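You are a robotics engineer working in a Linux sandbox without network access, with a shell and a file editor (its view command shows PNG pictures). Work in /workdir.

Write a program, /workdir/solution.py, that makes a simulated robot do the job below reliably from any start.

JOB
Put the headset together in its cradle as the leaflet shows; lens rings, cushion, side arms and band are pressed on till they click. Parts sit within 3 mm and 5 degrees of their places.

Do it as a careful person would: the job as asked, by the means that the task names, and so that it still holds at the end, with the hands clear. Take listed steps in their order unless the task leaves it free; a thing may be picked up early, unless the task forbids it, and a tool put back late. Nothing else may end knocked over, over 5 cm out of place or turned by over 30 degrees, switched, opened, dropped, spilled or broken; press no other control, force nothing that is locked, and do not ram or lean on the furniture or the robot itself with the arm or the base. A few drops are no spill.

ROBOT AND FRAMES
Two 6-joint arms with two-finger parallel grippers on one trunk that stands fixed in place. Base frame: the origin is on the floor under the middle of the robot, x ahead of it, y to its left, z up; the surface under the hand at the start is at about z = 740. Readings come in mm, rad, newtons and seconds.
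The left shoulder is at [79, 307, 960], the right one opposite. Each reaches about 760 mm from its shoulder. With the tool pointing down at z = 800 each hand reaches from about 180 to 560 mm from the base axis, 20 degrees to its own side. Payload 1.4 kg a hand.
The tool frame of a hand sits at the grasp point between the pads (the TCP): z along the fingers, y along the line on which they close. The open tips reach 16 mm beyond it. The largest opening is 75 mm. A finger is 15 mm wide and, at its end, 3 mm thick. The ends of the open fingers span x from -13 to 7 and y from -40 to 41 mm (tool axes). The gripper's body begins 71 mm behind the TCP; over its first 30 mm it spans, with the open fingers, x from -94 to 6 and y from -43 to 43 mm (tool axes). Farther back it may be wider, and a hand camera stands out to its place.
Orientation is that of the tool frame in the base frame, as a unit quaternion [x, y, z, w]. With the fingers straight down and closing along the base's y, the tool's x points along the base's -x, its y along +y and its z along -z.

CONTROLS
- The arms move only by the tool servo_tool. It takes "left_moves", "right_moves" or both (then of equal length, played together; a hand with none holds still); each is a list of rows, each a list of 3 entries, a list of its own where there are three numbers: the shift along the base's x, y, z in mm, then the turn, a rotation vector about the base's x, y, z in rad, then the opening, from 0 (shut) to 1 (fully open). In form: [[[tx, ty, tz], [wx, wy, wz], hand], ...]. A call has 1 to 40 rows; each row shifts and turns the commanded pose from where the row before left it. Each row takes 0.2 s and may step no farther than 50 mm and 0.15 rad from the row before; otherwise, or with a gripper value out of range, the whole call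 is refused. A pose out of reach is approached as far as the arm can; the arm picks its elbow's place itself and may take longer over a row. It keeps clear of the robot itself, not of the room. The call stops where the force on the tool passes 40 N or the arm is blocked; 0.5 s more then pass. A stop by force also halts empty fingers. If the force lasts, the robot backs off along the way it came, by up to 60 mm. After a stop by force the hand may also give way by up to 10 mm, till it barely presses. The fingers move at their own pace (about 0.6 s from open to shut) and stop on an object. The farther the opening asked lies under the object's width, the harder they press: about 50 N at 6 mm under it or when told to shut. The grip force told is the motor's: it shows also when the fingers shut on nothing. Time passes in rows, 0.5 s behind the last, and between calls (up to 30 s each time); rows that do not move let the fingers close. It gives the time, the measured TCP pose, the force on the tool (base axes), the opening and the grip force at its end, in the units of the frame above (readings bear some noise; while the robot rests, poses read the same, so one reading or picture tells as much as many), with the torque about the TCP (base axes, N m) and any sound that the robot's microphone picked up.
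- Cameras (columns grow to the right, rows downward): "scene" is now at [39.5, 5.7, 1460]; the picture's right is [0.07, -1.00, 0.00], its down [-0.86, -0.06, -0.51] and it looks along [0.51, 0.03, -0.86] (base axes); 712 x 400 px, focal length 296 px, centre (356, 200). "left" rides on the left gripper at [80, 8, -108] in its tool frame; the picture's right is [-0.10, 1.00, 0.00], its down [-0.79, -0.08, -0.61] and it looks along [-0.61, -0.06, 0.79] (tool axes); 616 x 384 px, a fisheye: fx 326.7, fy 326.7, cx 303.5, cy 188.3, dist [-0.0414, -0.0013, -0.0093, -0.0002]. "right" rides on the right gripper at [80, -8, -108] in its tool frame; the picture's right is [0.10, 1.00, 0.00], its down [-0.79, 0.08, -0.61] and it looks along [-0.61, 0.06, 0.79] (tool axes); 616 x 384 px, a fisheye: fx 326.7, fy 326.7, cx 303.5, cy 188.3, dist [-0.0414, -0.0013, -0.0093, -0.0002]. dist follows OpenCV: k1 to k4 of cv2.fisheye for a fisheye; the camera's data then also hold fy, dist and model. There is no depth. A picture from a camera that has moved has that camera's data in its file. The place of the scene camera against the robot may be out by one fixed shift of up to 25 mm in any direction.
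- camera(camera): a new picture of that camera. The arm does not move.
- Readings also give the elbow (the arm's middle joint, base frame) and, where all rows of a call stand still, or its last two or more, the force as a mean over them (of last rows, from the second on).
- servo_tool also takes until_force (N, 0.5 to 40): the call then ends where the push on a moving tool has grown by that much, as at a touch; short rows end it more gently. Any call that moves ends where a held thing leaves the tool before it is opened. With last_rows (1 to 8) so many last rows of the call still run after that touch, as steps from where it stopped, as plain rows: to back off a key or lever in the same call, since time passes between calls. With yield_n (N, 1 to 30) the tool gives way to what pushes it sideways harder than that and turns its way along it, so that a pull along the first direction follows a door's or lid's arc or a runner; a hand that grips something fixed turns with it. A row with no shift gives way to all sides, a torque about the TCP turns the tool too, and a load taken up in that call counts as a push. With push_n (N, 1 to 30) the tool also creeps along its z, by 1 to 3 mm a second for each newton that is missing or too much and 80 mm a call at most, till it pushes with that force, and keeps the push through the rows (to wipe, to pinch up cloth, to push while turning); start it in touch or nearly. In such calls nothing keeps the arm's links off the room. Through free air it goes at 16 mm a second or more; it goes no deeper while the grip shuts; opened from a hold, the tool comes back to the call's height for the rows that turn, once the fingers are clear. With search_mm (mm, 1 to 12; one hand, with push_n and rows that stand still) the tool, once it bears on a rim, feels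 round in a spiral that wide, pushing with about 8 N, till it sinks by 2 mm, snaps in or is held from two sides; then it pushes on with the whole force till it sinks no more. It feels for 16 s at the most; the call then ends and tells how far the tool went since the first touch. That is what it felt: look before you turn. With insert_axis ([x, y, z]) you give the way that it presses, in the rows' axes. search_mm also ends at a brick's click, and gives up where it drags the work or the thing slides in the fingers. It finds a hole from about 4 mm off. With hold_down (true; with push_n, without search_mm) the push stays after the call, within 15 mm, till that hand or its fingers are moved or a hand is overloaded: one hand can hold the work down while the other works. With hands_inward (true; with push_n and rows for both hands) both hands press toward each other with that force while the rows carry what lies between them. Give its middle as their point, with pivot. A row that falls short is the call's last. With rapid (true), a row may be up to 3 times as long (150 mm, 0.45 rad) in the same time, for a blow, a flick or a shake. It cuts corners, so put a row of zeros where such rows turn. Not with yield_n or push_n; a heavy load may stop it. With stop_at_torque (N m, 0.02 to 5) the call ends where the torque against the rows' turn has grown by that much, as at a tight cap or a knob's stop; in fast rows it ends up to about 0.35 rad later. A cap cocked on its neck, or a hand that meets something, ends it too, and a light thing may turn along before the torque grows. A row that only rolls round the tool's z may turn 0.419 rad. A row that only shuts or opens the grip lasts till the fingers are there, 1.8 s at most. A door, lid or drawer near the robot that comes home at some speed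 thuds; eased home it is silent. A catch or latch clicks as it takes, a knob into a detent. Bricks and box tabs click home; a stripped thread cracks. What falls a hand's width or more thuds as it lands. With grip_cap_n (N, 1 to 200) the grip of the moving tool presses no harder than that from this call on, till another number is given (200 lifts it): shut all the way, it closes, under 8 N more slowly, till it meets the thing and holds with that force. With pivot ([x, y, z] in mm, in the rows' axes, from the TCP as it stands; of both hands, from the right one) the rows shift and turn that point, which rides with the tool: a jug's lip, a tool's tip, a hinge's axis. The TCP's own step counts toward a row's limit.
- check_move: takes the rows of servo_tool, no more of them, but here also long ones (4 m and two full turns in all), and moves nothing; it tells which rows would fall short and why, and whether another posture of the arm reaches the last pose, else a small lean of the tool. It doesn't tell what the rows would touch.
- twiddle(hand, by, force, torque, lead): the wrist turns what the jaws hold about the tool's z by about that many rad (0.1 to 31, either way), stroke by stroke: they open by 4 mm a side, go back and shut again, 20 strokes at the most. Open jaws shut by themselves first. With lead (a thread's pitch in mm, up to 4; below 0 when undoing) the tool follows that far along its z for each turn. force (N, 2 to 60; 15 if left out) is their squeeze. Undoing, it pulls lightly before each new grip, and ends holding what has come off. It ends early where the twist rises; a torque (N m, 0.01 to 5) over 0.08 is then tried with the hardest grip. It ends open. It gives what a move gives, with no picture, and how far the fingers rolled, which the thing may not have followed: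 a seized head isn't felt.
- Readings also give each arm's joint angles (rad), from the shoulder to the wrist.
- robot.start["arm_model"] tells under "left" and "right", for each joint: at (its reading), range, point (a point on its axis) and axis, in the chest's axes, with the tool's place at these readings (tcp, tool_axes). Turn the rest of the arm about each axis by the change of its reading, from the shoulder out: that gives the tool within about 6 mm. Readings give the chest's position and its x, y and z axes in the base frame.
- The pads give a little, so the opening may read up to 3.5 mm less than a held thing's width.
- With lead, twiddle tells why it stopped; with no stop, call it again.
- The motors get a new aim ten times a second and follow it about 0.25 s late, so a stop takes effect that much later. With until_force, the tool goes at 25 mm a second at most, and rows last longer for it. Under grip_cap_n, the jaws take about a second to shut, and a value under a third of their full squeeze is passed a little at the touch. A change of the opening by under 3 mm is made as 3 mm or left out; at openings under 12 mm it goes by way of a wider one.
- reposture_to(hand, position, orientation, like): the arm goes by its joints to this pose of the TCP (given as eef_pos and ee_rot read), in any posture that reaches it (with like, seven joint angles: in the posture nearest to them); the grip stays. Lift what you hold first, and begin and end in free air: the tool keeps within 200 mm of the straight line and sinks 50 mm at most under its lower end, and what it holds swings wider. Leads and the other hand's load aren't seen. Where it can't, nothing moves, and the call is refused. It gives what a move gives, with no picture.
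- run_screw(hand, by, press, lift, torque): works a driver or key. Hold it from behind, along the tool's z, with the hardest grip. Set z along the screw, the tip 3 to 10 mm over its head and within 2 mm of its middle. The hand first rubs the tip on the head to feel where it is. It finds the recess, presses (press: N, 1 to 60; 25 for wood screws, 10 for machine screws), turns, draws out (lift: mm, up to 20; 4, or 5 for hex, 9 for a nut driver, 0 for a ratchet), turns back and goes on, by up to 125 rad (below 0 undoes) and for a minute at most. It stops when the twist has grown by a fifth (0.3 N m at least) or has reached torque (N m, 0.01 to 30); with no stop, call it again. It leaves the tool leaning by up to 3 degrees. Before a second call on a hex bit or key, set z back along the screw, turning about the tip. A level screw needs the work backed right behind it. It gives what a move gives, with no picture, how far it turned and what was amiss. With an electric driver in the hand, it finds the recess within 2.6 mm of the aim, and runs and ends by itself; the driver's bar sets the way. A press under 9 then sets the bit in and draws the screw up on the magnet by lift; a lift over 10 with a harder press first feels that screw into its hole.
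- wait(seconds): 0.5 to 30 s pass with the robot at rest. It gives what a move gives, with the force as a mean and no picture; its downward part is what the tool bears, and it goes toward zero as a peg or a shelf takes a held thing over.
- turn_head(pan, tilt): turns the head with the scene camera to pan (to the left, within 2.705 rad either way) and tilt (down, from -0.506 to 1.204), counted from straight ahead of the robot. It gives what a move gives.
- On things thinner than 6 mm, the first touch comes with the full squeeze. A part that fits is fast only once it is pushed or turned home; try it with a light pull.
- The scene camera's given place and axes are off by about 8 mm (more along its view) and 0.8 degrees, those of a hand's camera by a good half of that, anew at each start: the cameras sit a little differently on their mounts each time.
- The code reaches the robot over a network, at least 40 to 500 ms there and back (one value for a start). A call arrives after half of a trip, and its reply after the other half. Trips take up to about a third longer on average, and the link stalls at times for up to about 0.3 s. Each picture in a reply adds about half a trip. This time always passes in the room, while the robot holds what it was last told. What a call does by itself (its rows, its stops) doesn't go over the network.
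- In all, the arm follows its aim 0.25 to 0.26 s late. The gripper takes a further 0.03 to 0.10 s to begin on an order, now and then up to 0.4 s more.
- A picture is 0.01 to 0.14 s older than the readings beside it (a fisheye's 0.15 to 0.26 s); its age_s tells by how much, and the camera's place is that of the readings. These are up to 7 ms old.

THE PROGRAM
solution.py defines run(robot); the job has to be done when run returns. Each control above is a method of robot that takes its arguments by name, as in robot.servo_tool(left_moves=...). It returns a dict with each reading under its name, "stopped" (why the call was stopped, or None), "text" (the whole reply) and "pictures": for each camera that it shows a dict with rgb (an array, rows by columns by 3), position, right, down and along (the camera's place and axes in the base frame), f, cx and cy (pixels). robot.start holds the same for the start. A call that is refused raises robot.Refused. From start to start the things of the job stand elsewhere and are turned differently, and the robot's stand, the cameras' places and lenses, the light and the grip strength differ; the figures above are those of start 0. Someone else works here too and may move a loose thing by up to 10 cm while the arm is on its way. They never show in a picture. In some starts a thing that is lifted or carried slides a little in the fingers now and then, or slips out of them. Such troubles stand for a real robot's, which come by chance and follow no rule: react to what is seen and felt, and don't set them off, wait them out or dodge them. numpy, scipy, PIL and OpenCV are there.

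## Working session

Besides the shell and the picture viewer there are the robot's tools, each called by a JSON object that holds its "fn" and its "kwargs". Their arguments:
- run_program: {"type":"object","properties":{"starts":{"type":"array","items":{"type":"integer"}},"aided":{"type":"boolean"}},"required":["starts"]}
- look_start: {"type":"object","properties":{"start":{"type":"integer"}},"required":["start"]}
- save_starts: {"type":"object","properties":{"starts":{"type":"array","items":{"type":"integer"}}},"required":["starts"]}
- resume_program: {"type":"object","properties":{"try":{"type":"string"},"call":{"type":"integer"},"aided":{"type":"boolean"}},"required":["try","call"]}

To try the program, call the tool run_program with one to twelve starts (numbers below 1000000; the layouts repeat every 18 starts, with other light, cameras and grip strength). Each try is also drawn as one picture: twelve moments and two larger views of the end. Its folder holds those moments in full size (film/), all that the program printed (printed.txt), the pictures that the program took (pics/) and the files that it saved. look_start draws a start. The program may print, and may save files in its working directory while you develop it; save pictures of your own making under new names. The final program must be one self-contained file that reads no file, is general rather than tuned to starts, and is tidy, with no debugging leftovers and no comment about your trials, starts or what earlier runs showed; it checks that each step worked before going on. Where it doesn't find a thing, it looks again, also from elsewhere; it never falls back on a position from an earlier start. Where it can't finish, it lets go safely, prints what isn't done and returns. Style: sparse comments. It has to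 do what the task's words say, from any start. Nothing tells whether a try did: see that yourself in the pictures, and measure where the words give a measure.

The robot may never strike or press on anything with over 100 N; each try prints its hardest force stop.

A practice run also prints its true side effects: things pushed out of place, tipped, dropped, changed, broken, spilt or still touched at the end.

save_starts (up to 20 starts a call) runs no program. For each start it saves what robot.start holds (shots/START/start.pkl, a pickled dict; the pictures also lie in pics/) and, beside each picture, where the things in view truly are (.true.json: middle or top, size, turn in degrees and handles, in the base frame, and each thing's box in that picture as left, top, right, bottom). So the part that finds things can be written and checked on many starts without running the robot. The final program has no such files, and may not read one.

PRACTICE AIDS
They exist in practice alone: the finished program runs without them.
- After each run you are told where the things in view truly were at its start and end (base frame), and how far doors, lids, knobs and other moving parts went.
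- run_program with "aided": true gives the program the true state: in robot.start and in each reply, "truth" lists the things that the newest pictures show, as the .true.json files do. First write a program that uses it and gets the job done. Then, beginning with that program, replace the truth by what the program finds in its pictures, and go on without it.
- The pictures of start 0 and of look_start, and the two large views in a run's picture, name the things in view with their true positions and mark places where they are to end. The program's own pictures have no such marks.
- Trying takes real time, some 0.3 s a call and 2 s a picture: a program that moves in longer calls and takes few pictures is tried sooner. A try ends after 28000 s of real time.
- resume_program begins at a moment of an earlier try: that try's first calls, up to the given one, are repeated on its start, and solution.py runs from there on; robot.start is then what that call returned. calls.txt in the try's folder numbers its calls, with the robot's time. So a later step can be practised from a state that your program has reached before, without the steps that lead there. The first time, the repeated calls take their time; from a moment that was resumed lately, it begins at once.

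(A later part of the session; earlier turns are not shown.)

```bash
cd /workdir && cat src/d_arm.py src/e_plan.py
```

```text
from c_vision import *
#CUT

# ---------------------------------------------------------------- arms

OPEN = 75.0
PARK = np.array([1.3, -0.2, 1.75, 1.45, 0, 0])
MOUNT = {'left': pose([80, 7.9, -107.6], Rotation.from_rotvec([-0.496, -0.548, 1.603])),
         'right': pose([80, -7.9, -107.6], Rotation.from_rotvec([-0.534, -0.485, 1.417]))}

# The true tool is off its reading by joint offsets and a shift, by a part that varies with posture, and by play.
OFFSET_DOUBT = np.diag(np.r_[np.array([2.5, 1, 1.2, 2, 2.2, 2]) * DEG, 15, 15, 3] ** 2)
BEND_DOUBT, PLAY_DOUBT = spread(2.5, 0.5), spread(0.9, 0.2)

# The joints' stiffness (N mm per rad), and how far friction leaves them behind their command (rad).
STIFFNESS = np.array([80, 80, 80, 10, 10, 10]) * 1e3
DRAG = np.array([3, 11, 8, 7, 6, 6]) / 1e3


def nearness(a, b):
    return np.exp(-0.5 * (((a[:, None] - b) / [0.9, 0.5, 0.6, 0.8, 0.8, 1.2]) ** 2).sum(-1))


def finger_points(width):
    z = np.array([15.5, 11, 6, 0, -7, -15, -25, -37, -49, -60])
    back, inner, outer = (np.interp(z, FINGER[:, 0], FINGER[:, k]) for k in (1, 2, 3))
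    front = np.full(len(z), 6.6)
    rows = [(front, inner), (front, outer), (back, inner), (back, inner + 2.8), ((front + back) / 2, (inner + outer) / 2 + 1.4)]
    one = np.vstack([np.c_[x, y + width / 2, z] for x, y in rows])
    return np.vstack([one, one * [1, -1, 1]])


# Spheres (x, y, z, radius) round the gripper's body, its camera and the wrist.
HAND = np.array([(x, y, -82, 17) for x in (-80, -56, -32, -8) for y in (-32, -11, 11, 32)] +
                [(-44, 0, -125, 45), (-44, 0, -165, 42), (15, 0, -120, 20), (50, 0, -120, 20), (88, 0, -119, 27)])


class Arm:
    def __init__(self, robot, name):
        self.robot, self.name, self.sign = robot, name, 1 if name == 'left' else -1
        axis = robot.start['arm_model'][name]['point'][0]
        self.shoulder = shift(np.add(robot.start['chest position'], [axis[0], axis[1], 0]))
        self.park = PARK * [self.sign, 1, 1, 1, 1, 1]
        self.tool = Body(None, np.eye(4))
        self.eye = Body(None, MOUNT[name], self.tool)
        self.offsets, self.sightings, self.held = np.zeros(9), [], None
        self.opening, self.width, self.snaps = OPEN, -9., 0
        self.held_width, self.held_doubt = 0., None
        self.read(robot.start)
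        self.command, self.sag = self.q, np.zeros(6)
        self.lens = Picture(robot.start['pictures'][name], self.eye)
        rays = self.lens.rays(np.stack(np.meshgrid(*map(np.arange, self.lens.size)), -1))
        depth = cast(self.eye.pose[:3, 3], rays.reshape(-1, 3), [self.tool])[0].reshape(rays.shape[:2])
        clear = np.isinf(depth) & (rays @ self.eye.pose[:3, 2] > 0.62)
        self.window = cv2.erode(clear.astype(np.uint8), np.ones((31, 31)), borderValue=0)

    def read(self, reply):
        self.reply = reply
        angles = np.delete(reply[self.name + '_joint angles'], 2) - [0, 0, 0, 0, np.pi / 2, 0]
        self.q = angles * [-self.sign, 1, 1, 1, self.sign, self.sign]
        self.tool.pose = nudge(self.forward(self.q), self.bend(self.q))
        if abs(reply[self.name + '_width'] - self.width) > 0.2:
            self.width = reply[self.name + '_width']
            self.tool.mesh = Mesh(hand_solids(self.width, self.sign), 1.5)

    def forward(self, q):
        return shift(self.offsets[6:]) @ self.shoulder @ links(q + self.offsets[:6])[-1]

    def solve(self, T):
        return joints(inv(shift(self.offsets[6:]) @ self.shoulder) @ T) - self.offsets[:6]

    def aim(self, T):
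        return self.solve(nudge(T, -self.bend(self.solve(T))))

    def sensitivity(self, Q):
        J = jacobian(Q + self.offsets[:6])
        return np.concatenate([J, np.broadcast_to(np.eye(6, 3), (len(Q), 6, 3))], -1).reshape(-1, 9)

    def bend(self, q):
        if not self.sightings:
            return np.zeros(6)
        near = nearness(q[None], np.array([s[0] for s in self.sightings]))[0]
        return BEND_DOUBT @ (near @ self.weights) + near[-1] ** 4 * PLAY_DOUBT @ self.weights[-1]

    def kernel(self, Q):
        J = self.sensitivity(Q)
        return J @ OFFSET_DOUBT @ J.T + np.kron(nearness(Q, Q), BEND_DOUBT) + np.kron(np.eye(len(Q)), PLAY_DOUBT)

    def doubt(self):
        """Covariance of the tool's true pose where the arm now stands."""
        K = self.kernel(np.array([self.q] + [s[0] for s in self.sightings]))
        return K[:6, :6] - K[:6, 6:] @ self.gain @ K[6:, :6] if self.sightings else K

    def learn(self, weight, pull):
        """Takes in a sighting of the tool's true pose, as in Gaussian process regression."""
        self.sightings = self.sightings[-59:] + [(self.q, self.tool.pose, weight, pull)]
        Q, seen, weights, pulls = (np.array(x) for x in zip(*self.sightings))
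        W = block_diag(*weights)
        for _ in range(2):
            J = self.sensitivity(Q)
            spreader = inv(W @ self.kernel(Q) + np.eye(len(W)))
            alpha = spreader @ (W @ (gap(self.forward(Q), seen).ravel() + J @ self.offsets) + pulls.ravel())
            self.offsets = OFFSET_DOUBT @ J.T @ alpha
        self.gain, self.weights = spreader @ W, alpha.reshape(-1, 6)
        self.read(self.reply)

    def grip_doubt(self, scale, mm=2.5, degrees=3):
        """Covariance, in the tool's axes, of where a slip between the pads may leave the held part."""
        lever = np.eye(6)
        lever[:3, 3:] = np.cross(self.held.local[:3, 3], np.eye(3))
        return scale ** 2 * lever @ spread([mm, 1, mm], [2.3, degrees, 2]) @ lever.T

    def spheres(self, q, width):
        """Spheres round the fingers, then round the rest of the hand and the arm, for many postures."""
        frames = [shift(self.offsets[6:]) @ self.shoulder @ F for F in links(q + self.offsets[:6])]
        fingers = finger_points(width)
        shoulder, elbow, wrist = (frames[k][..., None, :3, 3] for k in (1, 2, 3))
        t = np.linspace(0, 1, 6)[:, None]
        centres = [apply(frames[-1], np.vstack([fingers, HAND[:, :3]])), elbow + t * (wrist - elbow),
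                   shoulder + t[2:5] * (elbow - shoulder)]
        return np.concatenate(centres, -2), np.r_[np.zeros(len(fingers)), HAND[:, 3], np.full(9, 45)]

    def send(self, commands, **options):
        """Commands these joint angles, one set to a row; tells whether the arm could follow them."""
        for i in range(0, len(commands), 40):
            T = links(np.vstack([self.command, commands[i:i + 40]]))[-1]
            rows = [[e[:3].tolist(), e[3:].tolist(), self.opening / OPEN] for e in gap(T[:-1], T[1:])]
            self.read(self.robot.servo_tool(**{self.name + '_moves': rows}, **options))
            self.snaps += self.reply['text'].count('snap')
            if 'heard' in self.reply['text']: note('  heard', self.reply['heard'])
            short = self.reply['stopped'] or 'out of reach' in self.reply['text']
            if short: note('  !!', self.name, [l[:150] for l in self.reply['text'].split('\n') if 'out of reach' in l], self.reply['stopped'], self.width)
            self.command, self.sag = (self.q, np.zeros(6)) if short else (commands[i:i + 40][-1], self.sag)
            if self.held and self.width < 0.45 * self.held_width:
                raise Dropped(f'the {self.held.kind.name} slipped out of the fingers')
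            if short:
                return False
        return True

    def ramp(self, command, rows=1, hold=0):
        e = gap(links(self.command)[-1], links(command)[-1])
        rows = max(rows, int(max(norm(e[:3]) / 30, np.abs(command - self.command).sum() / 0.12)) + 1)
        return self.send(np.linspace(self.command, command, rows + 1)[np.r_[1:rows + 1, [rows] * hold].astype(int)])

    def play(self, path):
        """Runs the arm through these postures in free air, leading each joint by its friction."""
        path, start = np.array(path), self.q
        way, lead = np.diff(np.vstack([start, path]), axis=0), []
        for k in range(len(path)):
            moving = np.abs(way[max(k - 2, 0):k + 1].sum(0)) > 0.002
            lead.append(np.where(moving, DRAG * np.sign(way[max(k - 2, 0):k + 1].sum(0)), lead[-1] if lead else 0))
        fade = np.maximum(1 - np.arange(1, len(path) + 1) / min(len(path), 4), 0)[:, None]
        done = self.send(path + self.sag + lead + fade * (self.command - start - self.sag))
        if done:
            self.sag = self.sag + 0.4 * (lead[-1] != 0) * np.clip(path[-1] - self.q, -0.05, 0.05)
        return done

    def line(self, T, step=8.):
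        e = gap(self.tool.pose, T)
        n = int(max(norm(e[:3]) / step, norm(e[3:]) / 0.06)) + 1
        return self.play([self.aim(nudge(self.tool.pose, e * t)) for t in np.arange(1, n + 1) / n])

    def settle(self, T, points, tolerance, slack=1.5, tries=5):
        """Works against the joints' friction till these points of the tool are where pose T puts them."""
        for k in range(tries + 1):
            miss = apply(T, points) - apply(self.tool.pose, points)
            low = miss[:, 2].mean()
            note('     settle', miss.mean(0), self.sag * 1000)
            if norm(miss[:, :2]).max() < tolerance and np.abs(miss[:, 2]).max() < slack:
                return True
            if k == tries or not self.line(shift(0, 0, -low * (abs(low) < slack / 2)) @ T):
                return False

    def leaning(self, T, force, point):
        """The command at which the tool, held up at pose T, presses with this force on a point."""
        q = self.aim(T)
        wrench = np.r_[force, np.cross(point - T[:3, 3], force)]
        return q + self.sag + wrench @ jacobian(q + self.offsets[:6]) / STIFFNESS

    def rock(self, size):
        """Rocks the wrist about its command, which frees a part that binds."""
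        t = np.arange(1, 13)[:, None] * np.pi / 6
        return self.send(self.command + size * (np.sin(2 * t) * [0, 0, 0, 1, 0, 0] + np.sin(t) * [0, 0, 0, 0, 0.8, 0]))

    def grip(self, opening, rows=1, **options):
        self.opening = float(np.clip(opening, 0, OPEN))
        return self.send(np.tile(self.command, (rows, 1)), **options)


def room(q):
    """How far postures are from the nearest joint limit, in rad."""
    return np.minimum(q - LOW - [0, 0, 0.3, 0, 0, 0], HIGH - q).min(-1)


def strain(q):
    """A cost for postures near the limits, a stretched arm above all."""
    return 0.15 / (np.maximum(room(q), 0) + 0.1) + 0.5 / np.maximum(q[..., 2] - KINK, 0.1) ** 2


def box_distance(points, T, size):
    d = np.abs(apply(inv(T), points)) - (size[0] - size[3], size[1] - size[3], size[2])
    side = norm(np.maximum(d[..., :2], 0)) + np.minimum(np.maximum(d[..., 0], d[..., 1]), 0) - size[3]
    return np.hypot(np.maximum(side, 0), np.maximum(d[..., 2], 0)) + np.minimum(np.maximum(side, d[..., 2]), 0)


BENCH = box(150, 430, 0, 905)


class Obstacles:
    """The table, the robot's bench, things, and the other arm in some postures. The fingers may touch one thing."""

    def __init__(self, things, other=None, postures=None, touch=None):
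        self.boxes = [(b.pose @ T, size, b is touch) for b in things for T, size in b.kind.boxes] + [(*BENCH, False)]
        self.balls = np.zeros((0, 4))
        if other:
            centres, radii = other.spheres(np.atleast_2d(other.q if postures is None else postures), other.width)
            keep = (radii > 0) | (np.arange(len(radii)) % 3 == 0)
            self.balls = np.vstack([np.c_[c[keep], np.maximum(radii[keep], 5)] for c in centres])

    def distance(self, points, radii=0., fingers=0, pad=0., floor=True):
        """The least distance of each set of spheres, of which the first few are fingers; exact up to 60 mm."""
        radii = np.broadcast_to(radii, points.shape[1])
        least = np.minimum((points[..., 2] - radii).min(1) - TABLE * floor, 60)
        low, high = (points - radii[:, None]).min(1), (points + radii[:, None]).max(1)

        def near(middle, extent):
            return np.flatnonzero(norm(np.maximum(np.maximum(low - middle, middle - high) - extent, 0)) < least)

        for T, size, touched in self.boxes:
            i, k = near(T[:3, 3], np.abs(T[:3, :3]) @ size[:3]), fingers * touched
            least[i] = np.minimum(least[i], (box_distance(points[i, k:], T, size) - radii[k:]).min(1, initial=60))
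        for ball in self.balls:
            i = near(ball[:3], ball[3] + pad)
            least[i] = np.minimum(least[i], (norm(points[i] - ball[:3]) - radii).min(1) - ball[3] - pad)
        return least

    def clearance(self, arm, q, width, load=None):
        centres, radii = arm.spheres(q, width)
        least = self.distance(centres, radii, (radii == 0).sum(), 50)
        own = norm(centres[:, :-9] - arm.shoulder[:3, 3]) - radii[:-9] - 70
        if load is not None:
            least = np.minimum(least, self.distance(apply(arm.forward(q), load), pad=15))
        return np.minimum(least, own.min(1))


def route(arm, goal, obstacles, margin):
    """Postures, one to a row, that lead to the goal clear of the obstacles, slowly where they are near."""
    load = arm.held and apply(arm.held.local, arm.held.mesh.P[::len(arm.held.mesh.P) // 120 + 1])
    width = max(arm.width, arm.opening)
    ends = obstacles.clearance(arm, np.array([arm.q, goal]), width, load)

    def lifted(q, a):
        return np.clip(q + a * np.array([0, -1, 0.25, 0.75, 0, 0]), np.minimum(q, LOW + 0.1), np.maximum(q, HIGH - 0.1))

    def dense(corners, step):
        Q = np.vstack([np.linspace(a, b, 40) for a, b in zip(corners, corners[1:])])
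        e = gap(*(lambda T: (T[:-1], T[1:]))(links(Q)[-1]))
        s = np.r_[0, np.cumsum(np.maximum(norm(e[:, :3]), 280 * norm(e[:, 3:])) + 1e-9)]
        t = np.linspace(0, s[-1], int(s[-1] / step) + 2)
        return np.stack([np.interp(t, s, x) for x in Q.T], -1), t

    def backed(q, mm):
        p = joints(links(q)[-1] @ shift(0, 0, -mm))
        return p if room(p) > 0 else q

    rng = np.random.default_rng(0)
    lifts = (0, 0.08, 0.16, 0.3, 0.5)
    ways = [[arm.q, backed(arm.q, c), lifted(backed(arm.q, c), a), lifted(backed(goal, d), b), backed(goal, d), goal]
            for a in lifts for b in lifts for c in (0, 70) for d in (0, 70)]
    ways.sort(key=lambda way: np.abs(np.diff(way, axis=0)).sum())
    for k, way in enumerate(2 * ways):
        via = lifted((arm.q + goal) / 2, rng.uniform(0, 0.7)) + rng.normal(size=6) * (0.1 + k / 500)
        ways.append(way[:3] + [np.clip(via, LOW + 0.4, HIGH - 0.1)] + way[3:])
    for way in ways:
        Q, s = dense(way, 12)
        clear = obstacles.clearance(arm, Q, width, load)
        if (clear >= np.minimum(margin, np.minimum(ends[0] + 0.15 * s, ends[1] + 0.15 * (s[-1] - s)) - 1)).all():
            pace = np.minimum(np.clip(0.7 * clear, 7, 36), 10 + 0.5 * np.minimum(s, s[-1] - s))
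            time = np.r_[0, np.cumsum(np.diff(s) / np.minimum(pace[1:], pace[:-1]))]
            rows = np.linspace(0, time[-1], int(time[-1]) + 2)[1:]
            return np.stack([np.interp(rows, time, x) for x in Q.T], -1)
from d_arm import *
#CUT

# ---------------------------------------------------------------- grasps and views

DOWN = turn('y', np.pi)


def low_grasp(x, y, heading, tilt):
    """Fingers on either side of a low wall, leaning along it, their tips just above its foot."""
    z = 2.5 + 3.5 * np.cos(tilt) + max(5.1 * np.sin(tilt), -7.1 * np.sin(tilt))
    return shift(x, y, z) @ turn('z', heading) @ turn('y', -tilt) @ DOWN @ shift(-1.5, 0, -12)


def ring_grasps():
    return [(low_grasp(0, 0, 0, t * DEG), 46.8, (t / 30) ** 2) for t in range(-25, 46, 5)]


def rim_grasps(width):
    wall = grow(RIM, -3.55)
    sites = [(*(wall[i] + wall[i + 1]) / 2, np.arctan2(*(wall[i + 1] - wall[i])[::-1]), 0.) for i in (28, 30)]
    sites += [(x, y, 0., 0.3) for x, y in ((0, 41.45), (-38, -41.45), (38, -41.45))]
    for sx, sy, a in [(sx, sy, a * DEG) for sx in (-1, 1) for sy in (-1, 1) for a in (25, 45, 65)]:
        n = np.array([sx * np.cos(a), sy * np.sin(a)])
        sites.append((*(np.array([53.1 * sx, 17.1 * sy]) + 24.35 * n), np.arctan2(n[0], -n[1]), 1.2))
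    return [(low_grasp(x, y, heading + flip, t * DEG), width, cost + (t / 30) ** 2)
            for x, y, heading, cost in sites for flip in (0, np.pi) for t in range(-20, 46, 5)]


def grasps_round(site, depth, width, cost):
    return [(site @ turn('y', -t * DEG) @ DOWN @ shift(1, 0, -depth), width, cost + (t / 70) ** 2)
            for t in np.arange(-135, 136, 7.5)]


class Handling:
    """How a part is taken and put on: its grasps, how wide the fingers open, and how deep it engages."""

    def __init__(self, grasps, gape, engage, hover, guides, snaps):
        self.grasps, self.widths, self.costs = (np.array(x) for x in zip(*grasps))
        self.gape, self.engage, self.hover, self.guides, self.snaps = gape, engage, hover, np.array(guides, float), snaps


PINS = [(-PIN, 0, 0), (PIN, 0, 0)]
HANDLING = {
    RING: Handling(ring_grasps(), 14, 8.5, 30, [(0, 0, 0)], 1),
    SPACER: Handling(rim_grasps(7.1), 16, 20.7, 38, PINS, 0),
    CUSHION: Handling(rim_grasps(9.), 16, 8, 26, PINS, 1),
    SIDE_ARM: Handling(grasps_round(shift(0, 0, 82) @ turn('z', np.pi / 2), 5, 8.8, 0) +
                       grasps_round(shift(0, 0, 82), 5, 24.1, 0.5) + grasps_round(shift(0, 0, 82), 12.5, 24.1, 2),
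                       14, 23.9, 68, [(0, -9, 0), (0, 9, 0)], 1),
    BAND: Handling(grasps_round(shift(0, 0, 97), 5, 42.6, 0) +
                   [g for flip in (1, -1) for g in grasps_round(shift(0, 0, 89) @ turn('x', flip * np.pi / 2), 3, 39, 5)],
                   18, 28, 44, [(-94.4, 0, 0), (94.4, 0, 0)], 2)}


def withdrawn(kind, T):
    """The tool's pose just clear of a part that it grasps at T."""
    if kind in (SIDE_ARM, BAND):
        return T @ shift(0, 0, -55)
    return shift(0, 0, 22 + kind.mesh.V[:, 2].max()) @ T


def rate_tools(arm, kind, tools, widths, obstacles, gape, rise):
    """The cost of each tool pose on a part, with the way in and the lift; infinite where it can't be done."""
    back = withdrawn(kind, tools)
    Q = arm.solve(np.stack([tools, 0.7 * tools + 0.3 * back, back, shift(0, 0, rise) @ tools]))
    cost = np.where(room(Q).min(0) > 0.05, strain(Q).max(0), np.inf)
    for width in np.unique(widths):
        ok = np.isfinite(cost) & (widths == width)
        if ok.any():
            centres, radii = arm.spheres(Q[:, ok].reshape(-1, 6), width + gape)
            tips = (radii == 0) & (np.arange(len(radii)) % 10 < 5)
            tight, wide = (obstacles.distance(centres[:, k], radii[k], (radii[k] == 0).sum()).reshape(4, -1).min(0)
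                           for k in (tips, ~tips))
            cost[ok] += np.where((tight > 1) & (wide > 6), 2 / np.maximum(tight, 1) + 12 / np.maximum(wide, 1), np.inf)
    return cost


def rate(arm, kind, T, index, obstacles, gape, rise, skews=(0,)):
    """The cost of each of these grasps on a part at pose T, the tool's pose for it, and by how much that is askew."""
    handling = HANDLING[kind]
    tools = T @ kind.alike[:, None] @ handling.grasps[index]
    tools = np.concatenate([nudge(tools, np.r_[0, 0, 0, 0, 0, skew]) for skew in skews])
    skews = np.repeat(skews, kind.turns)
    cost = rate_tools(arm, kind, tools, handling.widths[index], obstacles, gape, rise) + 40 * np.abs(skews[:, None])
    best = cost.argmin(0), np.arange(len(index))
    return cost[best], tools[best], skews[best[0]]


def viewpoints(arm, points, obstacles, blockers, distances, merit):
    """Postures from which the hand camera sees these points, best first; merit rates the direction of the view."""
    az, el, distance, roll, pitch = (x.ravel() for x in np.meshgrid(
        np.arange(-180, 180, 15) * DEG, np.arange(20, 71, 10) * DEG, distances, np.arange(-90, 91, 22.5) * DEG, [0.3, 0.1]))
    ahead = np.c_[np.cos(el) * np.cos(az), np.cos(el) * np.sin(az), -np.sin(el)]
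    eyes = shift(points.mean(0) - distance[:, None] * ahead) @ turn('z', az) @ turn('y', np.pi / 2 + el) @ \
        turn('z', roll + np.pi / 2) @ turn('x', -pitch)
    Q = arm.solve(eyes @ inv(arm.eye.local))
    framed = arm.window[arm.lens.pixel(arm.lens.project(apply(arm.eye.pose @ inv(eyes), points)))].mean(1)
    cost = 0.4 * strain(Q) + distance / 100 + 0.1 * np.abs(Q - arm.q).sum(1) - merit(ahead) - 5 * framed - 2 * pitch
    i = np.flatnonzero((room(Q) > 0.1) & (framed > 0.5))
    i = i[np.argsort(cost[i])[:2500]]
    clear = obstacles.clearance(arm, Q[i], OPEN)
    i, clear = i[clear > 22], clear[clear > 22]
    t = np.linspace(0.12, 0.95, 14)[:, None, None, None]
    sight = points + t * (eyes[i, None, :3, 3] - points)
    free = blockers.distance(np.moveaxis(sight, 0, 2).reshape(-1, len(t), 3)).reshape(len(i), len(points)) > 2
    chosen = []
    for k in i[np.argsort(cost[i] + 15 / clear - 4 * free.mean(1))]:
        if (norm(eyes[chosen, :3, 3] - eyes[k, :3, 3]) > 55).all():
            chosen.append(k)
    return Q[chosen]
```

```bash
cd /workdir && sed -n 1,330p src/f_job.py
```

```text
from e_plan import *
#CUT

# ---------------------------------------------------------------- the table and what is on it

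STANDING = np.eye(4)
LIES = {SIDE_ARM: [shift(0, 0, 4.4) @ turn('y', np.pi / 2) @ shift(0, 0, -60)],
        BAND: [STANDING, shift(0, 0, 19.5) @ turn('x', 80.5 * DEG) @ shift(0, 0, -54)]}
EVERYWHERE = [(x, y) for x in np.arange(220, 900, 64) for y in np.arange(-704, 750, 64)]
HEAD_VIEWS = [(0, 1), (0.4, 0.9), (-0.4, 0.9)]
PATCHES = [(560, -250), (540, 300), (380, -200), (380, 200), (500, -480), (500, 520)]


def around(body, radius):
    steps = np.arange(-4, 5) * 56.
    return [body.middle[:2] + (x, y) for x in steps for y in steps if np.hypot(x, y) <= radius]


def overlap(a, b):
    points = apply(a.pose, a.mesh.P[::5])
    return np.mean(np.min([box_distance(points, b.pose @ T, size) for T, size in b.kind.boxes], 0) < 1) > 0.25


def flat(T, kind):
    """The nearest pose in which a thing of this kind rests on the table."""
    lie = max(LIES.get(kind, [STANDING]), key=lambda lie: (T @ inv(lie))[2, 2])
    A = T @ inv(lie)
    return shift(*A[:2, 3], TABLE) @ turn('z', np.arctan2(A[1, 0], A[0, 0])) @ lie


def resting(body, mm=6, degrees=3):
    """Covariance of the pose of a thing on the table; the band may stand with one end on its rest."""
    if body.kind is BAND:
        return spread([mm, mm, 3], [0.5, 2, degrees], body.pose) if body.pose[2, 2] > 0.9 else spread([mm, mm, 2], degrees)
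    return spread([mm, mm, 0.2], [0.1, 0.1, degrees])


def find(picture, kind, spots, scene, doubt):
    """The pose at which a thing of this kind best explains the picture, or None."""
    best, origin = (1. if kind is RING else 1.25, None), picture.eye.pose[:3, 3]

    def possible(body):
        sight = apply(body.pose, body.mesh.P[::len(body.mesh.P) // 20]) - origin
        hidden = cast(origin, unit(sight), scene)[0] < norm(sight)
        return hidden.mean() < 0.7 and not any(b.kind and overlap(body, b) for b in scene)

    for lie in LIES.get(kind, [STANDING]):
        bodies = [(merit, Body(kind, T)) for merit, T in scan(picture, kind, lie, spots) if merit > 0.5]
        for merit, body in [x for x in bodies if possible(x[1])][:3]:
            jiggle([Outline(picture, body, scene + [body])], body, doubt, body.pose)
            fit = Fit({body: doubt})
            for reaches in ((5, 3), (2, 2)):
                outline = Outline(picture, body, scene + [body])
                fit.refine([outline], reaches)
            share, count = support([outline])
            note('   find', kind.name, round(merit, 2), round(share, 2), int(count), body.pose[:3, 3])
            if count > 10 and merit + share > best[0]:
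                best = merit + share, body.pose
    return best[1]


class Bench:
    """What the robot knows of the things on the table, and how it looks at them and moves among them."""

    def __init__(self, robot):
        self.robot = robot
        self.arms = [Arm(robot, 'left'), Arm(robot, 'right')]
        self.things, self.seats, self.cradle, self.visor = [], {}, None, None
        self.unseen = [FULL_CRADLE, LEAFLET, SPACER, CUSHION, BAND, FULL_BLOCK, REST, RING, RING]
        self.head_error = np.eye(4)

    def other(self, arm):
        return self.arms[arm is self.arms[0]]

    def nearest(self, body):
        return min(self.arms, key=lambda arm: norm(body.middle - arm.shoulder[:3, 3]))

    def anchors(self):
        return [b for b in self.things if self.cradle in b.chain()]

    def scene(self, *without):
        return [b for b in self.things if not any(x in without for x in b.chain())] + [a.tool for a in self.arms]

    def obstacles(self, arm):
        return Obstacles([b for b in self.things if b is not arm.held], self.other(arm))

    def go(self, arm, goal, margin=28):
        path = route(arm, goal, self.obstacles(arm), margin)
        if path is not None and not arm.play(path):
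            raise Trouble(f'the {arm.name} arm was stopped on its way')
        return path is not None

    def travel(self, arm, goal):
        if not (self.go(arm, goal) or self.go(arm, goal, 14)):
            raise Trouble(f'no free way for the {arm.name} arm')

    def park(self, arm):
        if np.abs(arm.q - arm.park).max() > 0.15:
            self.travel(arm, arm.park)

    def picture(self, arm):
        return Picture(self.robot.camera(camera=arm.name)['pictures'][arm.name], arm.eye)

    def head_pictures(self):
        for pan, tilt in HEAD_VIEWS:
            for arm in self.arms:
                self.park(arm)
            self.robot.turn_head(pan=pan, tilt=tilt)
            data = self.robot.camera(camera='scene')['pictures']['scene']
            given = pose(data['position'], Rotation.from_matrix(np.c_[data['right'], data['down'], data['along']]))
            yield Picture(data, Body(None, self.head_error, Body(None, given)))

    def hand_pictures(self):
        for x, y in PATCHES:
            arm = self.arms[y < 0]
            self.park(self.other(arm))
            if self.view(arm, level(oblong(110, 130), TABLE, (x, y)), (340, 400), lambda ahead: -8 * ahead[:, 2]):
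                yield self.picture(arm)

    def discover(self, picture):
        """Adds the things not seen so far that show in this picture."""
        found = []
        for kind in list(self.unseen):
            T = find(picture, kind, EVERYWHERE, self.scene(), spread([4, 4, 8], [0.7, 0.7, 4]))
            if T is not None:
                self.unseen.remove(kind)
                body = Body({FULL_BLOCK: BLOCK, FULL_CRADLE: CRADLE}.get(kind, kind), T)
                found.append(body)
                self.things.append(body)
                if kind is FULL_CRADLE:
                    self.cradle, self.visor = body, Body(VISOR, np.eye(4), body)
                    self.things.append(self.visor)
                if kind is FULL_BLOCK:
                    self.things += [Body(SIDE_ARM, slot, body) for slot in SLOTS]
        for body in found:
            body.pose = flat(body.pose, body.kind)
        return found

    def survey(self):
        for picture in self.head_pictures():
            doubt = {b: resting(b, 15, 5) for b in self.discover(picture)}
            fit = align([picture], self.things, self.scene(), {picture.eye: spread(14, 0.8), **doubt})
            self.head_error = picture.eye.local
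            self.seen([picture], fit.outlines)
            note('survey', [k.name for k in self.unseen], *['%.2f' % fit.support([b])[0] for b in self.things])
            if not self.unseen:
                break
        if not self.cradle:
            raise Trouble('the cradle was not found')
        for arm in self.arms:
            self.calibrate(arm)
        for picture in self.hand_pictures() if self.unseen else ():
            self.discover(picture)
            if not self.unseen:
                break

    def seen(self, pictures, outlines):
        pass

    def doubts(self, arms, targets, loaded=None):
        doubt = {arm.tool: arm.doubt() + (arm is loaded) * spread(3, 0.8) for arm in arms}
        for b in targets:
            if b is self.cradle:
                continue
            if b is self.visor:
                doubt[b] = spread([0.5, 0.5, 0.1], [0.05, 0.05, 0.3])
            elif b in self.seats:
                b.local, doubt[b] = self.seats[b], spread(0.25, 0.2)
            elif b.parent is None:
                doubt[b] = resting(b)
            elif b.parent and b.parent.kind:
                doubt[b] = spread(0.4, [0.8, 0.8, 1.5])
        for arm in arms:
            if arm.held:
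                doubt[arm.held] = turned(arm.held_doubt + arm.grip_doubt(0.12), arm.tool.pose)
        return doubt

    def study(self, pictures, arms, sought=None, loaded=None):
        """Fits the hands and the things near them to the hands' pictures, and learns how the arms are off."""
        targets = [b for b in self.things if b.kind is not LEAFLET and
                   min(norm(b.middle - p.eye.pose[:3, 3]) for p in pictures) < 480]
        doubt = {**self.doubts(arms, targets, loaded), **(sought or {})}
        hunts = [(arm.tool, 3 * doubt[arm.tool], [p], self.anchors()) for arm, p in zip(arms, pictures)]
        hunts += [(b, 2 * doubt[b], pictures, [b]) for b in sought or ()]
        holders = [arm for arm in arms if arm.held]
        for arm in holders:
            hunts += [(arm.held, turned(slid, arm.tool.pose), pictures, [arm.held])
                      for slid in (arm.grip_doubt(1), arm.grip_doubt(1, 6, 10))]
            hunts += [(arm.tool, 3 * doubt[arm.tool], [p], [arm.held]) for p in pictures if p.eye is not arm.eye]
        before = {b: b.local for b in doubt}
        fit = align(pictures, targets, self.scene(), doubt, hunts)
        self.seen(pictures, fit.outlines)
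        note('  study', {b.kind.name[:6]: ' '.join('%.2f/%d' % fit.support([b], [p]) for p in pictures) for b in targets if fit.support([b])[1] > 9 and (b.parent or b is self.cradle)},
             *[gap(before[a.tool], a.tool.pose) / [1, 1, 1, DEG, DEG, DEG] for a in arms])
        for arm in holders:
            arm.held_doubt = turned(fit.doubt(arm.held), inv(arm.tool.pose))
        for arm, lesson in [(arm, fit.lesson(arm.tool)) for arm in arms if arm is not loaded]:
            arm.learn(*lesson)
        return fit

    def view(self, arm, points, distances=(220, 270), merit=lambda ahead: 0., without=None):
        arm.opening = OPEN
        blockers = Obstacles([b for b in self.things if b is not without], self.other(arm))
        return any(self.go(arm, q) for q in viewpoints(arm, points, self.obstacles(arm), blockers, distances, merit)[:4])

    def calibrate(self, arm):
        """Finds how the camera sits on the hand, from the fingers, and how the arm is off, from the visor."""
        arm.opening = 40.
        self.travel(arm, arm.solve(shift(340, 330 * arm.sign, 960) @ turn('y', -0.15) @ DOWN))
        picture, doubt = self.picture(arm), spread([3, 3, 5], 0.2, arm.eye.pose)

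        def fingers():
            outline = Outline(picture, arm.tool, [arm.tool])
            return [outline.only(outline.open & (outline.points[:, 2] > -55) & (outline.points[:, 0] > -55))]

        fit = Fit({arm.eye: doubt})
        jiggle(fingers(), arm.eye, doubt, arm.eye.pose)
        for reaches in ((6, 4), (3, 2, 2)):
            fit.refine(fingers(), reaches)
        self.seen([picture], fingers())
        note('mount', arm.name, gap(MOUNT[arm.name], arm.eye.local) / [1, 1, 1, DEG, DEG, DEG], *support(fingers()))
        corners = apply(self.visor.pose, level(oblong(100, 50), 40))
        base = unit((self.visor.middle - arm.shoulder[:3, 3]) * [1, 1, 0])
        for swing, steep, distance in ((0, 0.9, 300), (0.6, 0.6, 240), (-0.6, 0.6, 240)):
            wish = apply(turn('z', swing), base * np.cos(steep)) - UP * np.sin(steep)
            if not self.view(arm, corners, [distance], lambda ahead: 15 * ahead @ wish):
                continue
            picture = self.picture(arm)
            if not arm.sightings:
                T = find(picture, FULL_CRADLE, around(self.visor, 85), [arm.tool], spread([8, 8, 12], [3, 3, 4]))
                if T is None:
                    continue
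                arm.tool.pose = self.visor.pose @ inv(T) @ arm.tool.pose
            self.study([picture], [arm])
        note('offsets', arm.offsets[:6] / DEG, arm.offsets[6:])
        self.park(arm)

    def refind(self, picture, part, spots):
        """Looks for a part, or the block that it stands in, and moves it to where it shows."""
        if part.parent is self.visor:
            part.ride(None)
        body = part.parent or part
        kind = body.kind
        if body is not part:
            riders = [moved(s, b.local) for b in self.things if b.parent is body for s in b.kind.solids]
            kind = Kind(kind.name, kind.solids + riders, [], kind.tone, 1)
        T = find(picture, kind, spots, self.scene(body), spread([3, 3, 3], [1, 1, 4]))
        if T is not None:
            note('  refound', kind.name, T[:3, 3] - body.pose[:3, 3])
            body.pose = flat(T, kind)
        return T is not None

    def inspect(self, part, arm, distances=(220, 270), radius=130):
        self.park(self.other(arm))
        if not self.view(arm, apply(part.pose, part.mesh.P[::len(part.mesh.P) // 12]), distances, without=part):
            return False
        picture = self.picture(arm)
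        if part.parent is not self.visor and not self.refind(picture, part, around(part, radius)):
            return False
        return self.study([picture], [arm]).support([part])[0] > 0.55

    def locate(self, part, arm):
        """Finds a part exactly: near where it was, or else by looking over the whole table."""
        if self.inspect(part, arm) or self.inspect(part, arm, (300, 350), 230):
            return
        for picture in chain(self.head_pictures(), self.hand_pictures()):
            if self.refind(picture, part, EVERYWHERE):
                if self.inspect(part, self.nearest(part)):
                    return
        raise Trouble(f'the {part.kind.name} was not found')


# ---------------------------------------------------------------- putting a part on

class Fitting:
    """Puts the held part on its seat while the other hand's camera watches."""

    def __init__(self, bench, plan):
        self.bench, self.arm, self.helper, self.part = bench, plan.arm, bench.other(plan.arm), plan.part
        self.handling, self.base, self.final = HANDLING[self.part.kind], plan.base, plan.final
        self.seat = min(plan.place @ self.part.kind.alike,
                        key=lambda T: norm(gap(self.base.pose @ T @ inv(self.part.local), plan.aim)[3:]))
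        self.engage = 18 if self.base.kind is BLOCK else self.handling.engage
        self.watchers, self.lookouts = [self.arm], []

    def goal(self, height=0.):
        return shift(0, 0, height) @ self.base.pose @ self.seat

    def above(self, height):
        return self.goal(height) @ inv(self.part.local)

    def miss(self):
        """How far the part's guides are beside their places, and how high the highest is."""
        off = apply(self.part.pose, self.handling.guides) - apply(self.goal(), self.handling.guides)
        return norm(off[:, :2]).max(), off[:, 2].max()

    def show(self):
        return gap(self.goal(), self.part.pose) / [1, 1, 1, DEG, DEG, DEG]

    def look(self, loaded=False):
        """Tells whether the pictures fix the part's pose."""
        pictures = [self.bench.picture(arm) for arm in self.watchers]
        before = self.part.local
        fit = self.bench.study(pictures, self.watchers, loaded=self.arm if loaded else None)
        shares = [fit.support([self.part], [p]) for p in pictures]
        blur = fit.blur(self.part, self.handling.guides, self.base)
        note('   seen', self.show(), ' '.join('%.2f/%d' % s for s in shares), 'blur', blur, gap(before, self.part.local) / [1, 1, 1, DEG, DEG, DEG])
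        return all(share > 0.5 or count < 25 for share, count in shares) and blur < (2.5 if loaded else 1.6)

    def plan_lookouts(self):
        """Postures for the watching hand, those first whose pictures would tell most."""
        bench, arm, helper, part, handling = self.bench, self.arm, self.helper, self.part, self.handling
        postures = [arm.aim(T) for T in (self.above(handling.hover), self.above(0), withdrawn(part.kind, self.above(0)))]
        marks = np.vstack([apply(self.goal(h), handling.guides) for h in (self.engage - 25, self.engage, handling.hover + 15)] +
                          [self.base.middle + 25 * UP])
        Q = viewpoints(helper, marks, Obstacles(bench.things, arm, postures),
                       Obstacles([b for b in bench.things if b is not part], arm, postures[:2]),
                       (200, 250, 300, 360), lambda ahead: 0.)[:36]
        anchors, scene, poses = [b for b in bench.things if self.base.chain()[-1] in b.chain()], bench.scene(), (arm.tool.pose, helper.tool.pose)
        doubt = {**bench.doubts(bench.arms, anchors), helper.tool: spread(3, 0.6), part: turned(arm.grip_doubt(1), arm.tool.pose)}
        helper.tool.mesh = Mesh(hand_solids(OPEN, helper.sign), 5)
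        cost = 0.05 * np.arange(len(Q))
        for height in (handling.hover, self.engage + 4):
            arm.tool.pose, fit = self.above(height), Fit(doubt)
            own = fit.foresee([Outline(arm.lens, b, scene) for b in anchors + [part]])
            for k, q in enumerate(Q):
                helper.tool.pose = helper.forward(q)
                fit.evidence = own + fit.foresee([Outline(helper.lens, b, scene) for b in anchors + [part]])
                cost[k] += 8 * np.log(fit.blur(part, handling.guides, self.base)) + 0.3 * strain(q)
        arm.tool.pose, helper.tool.pose = poses
```

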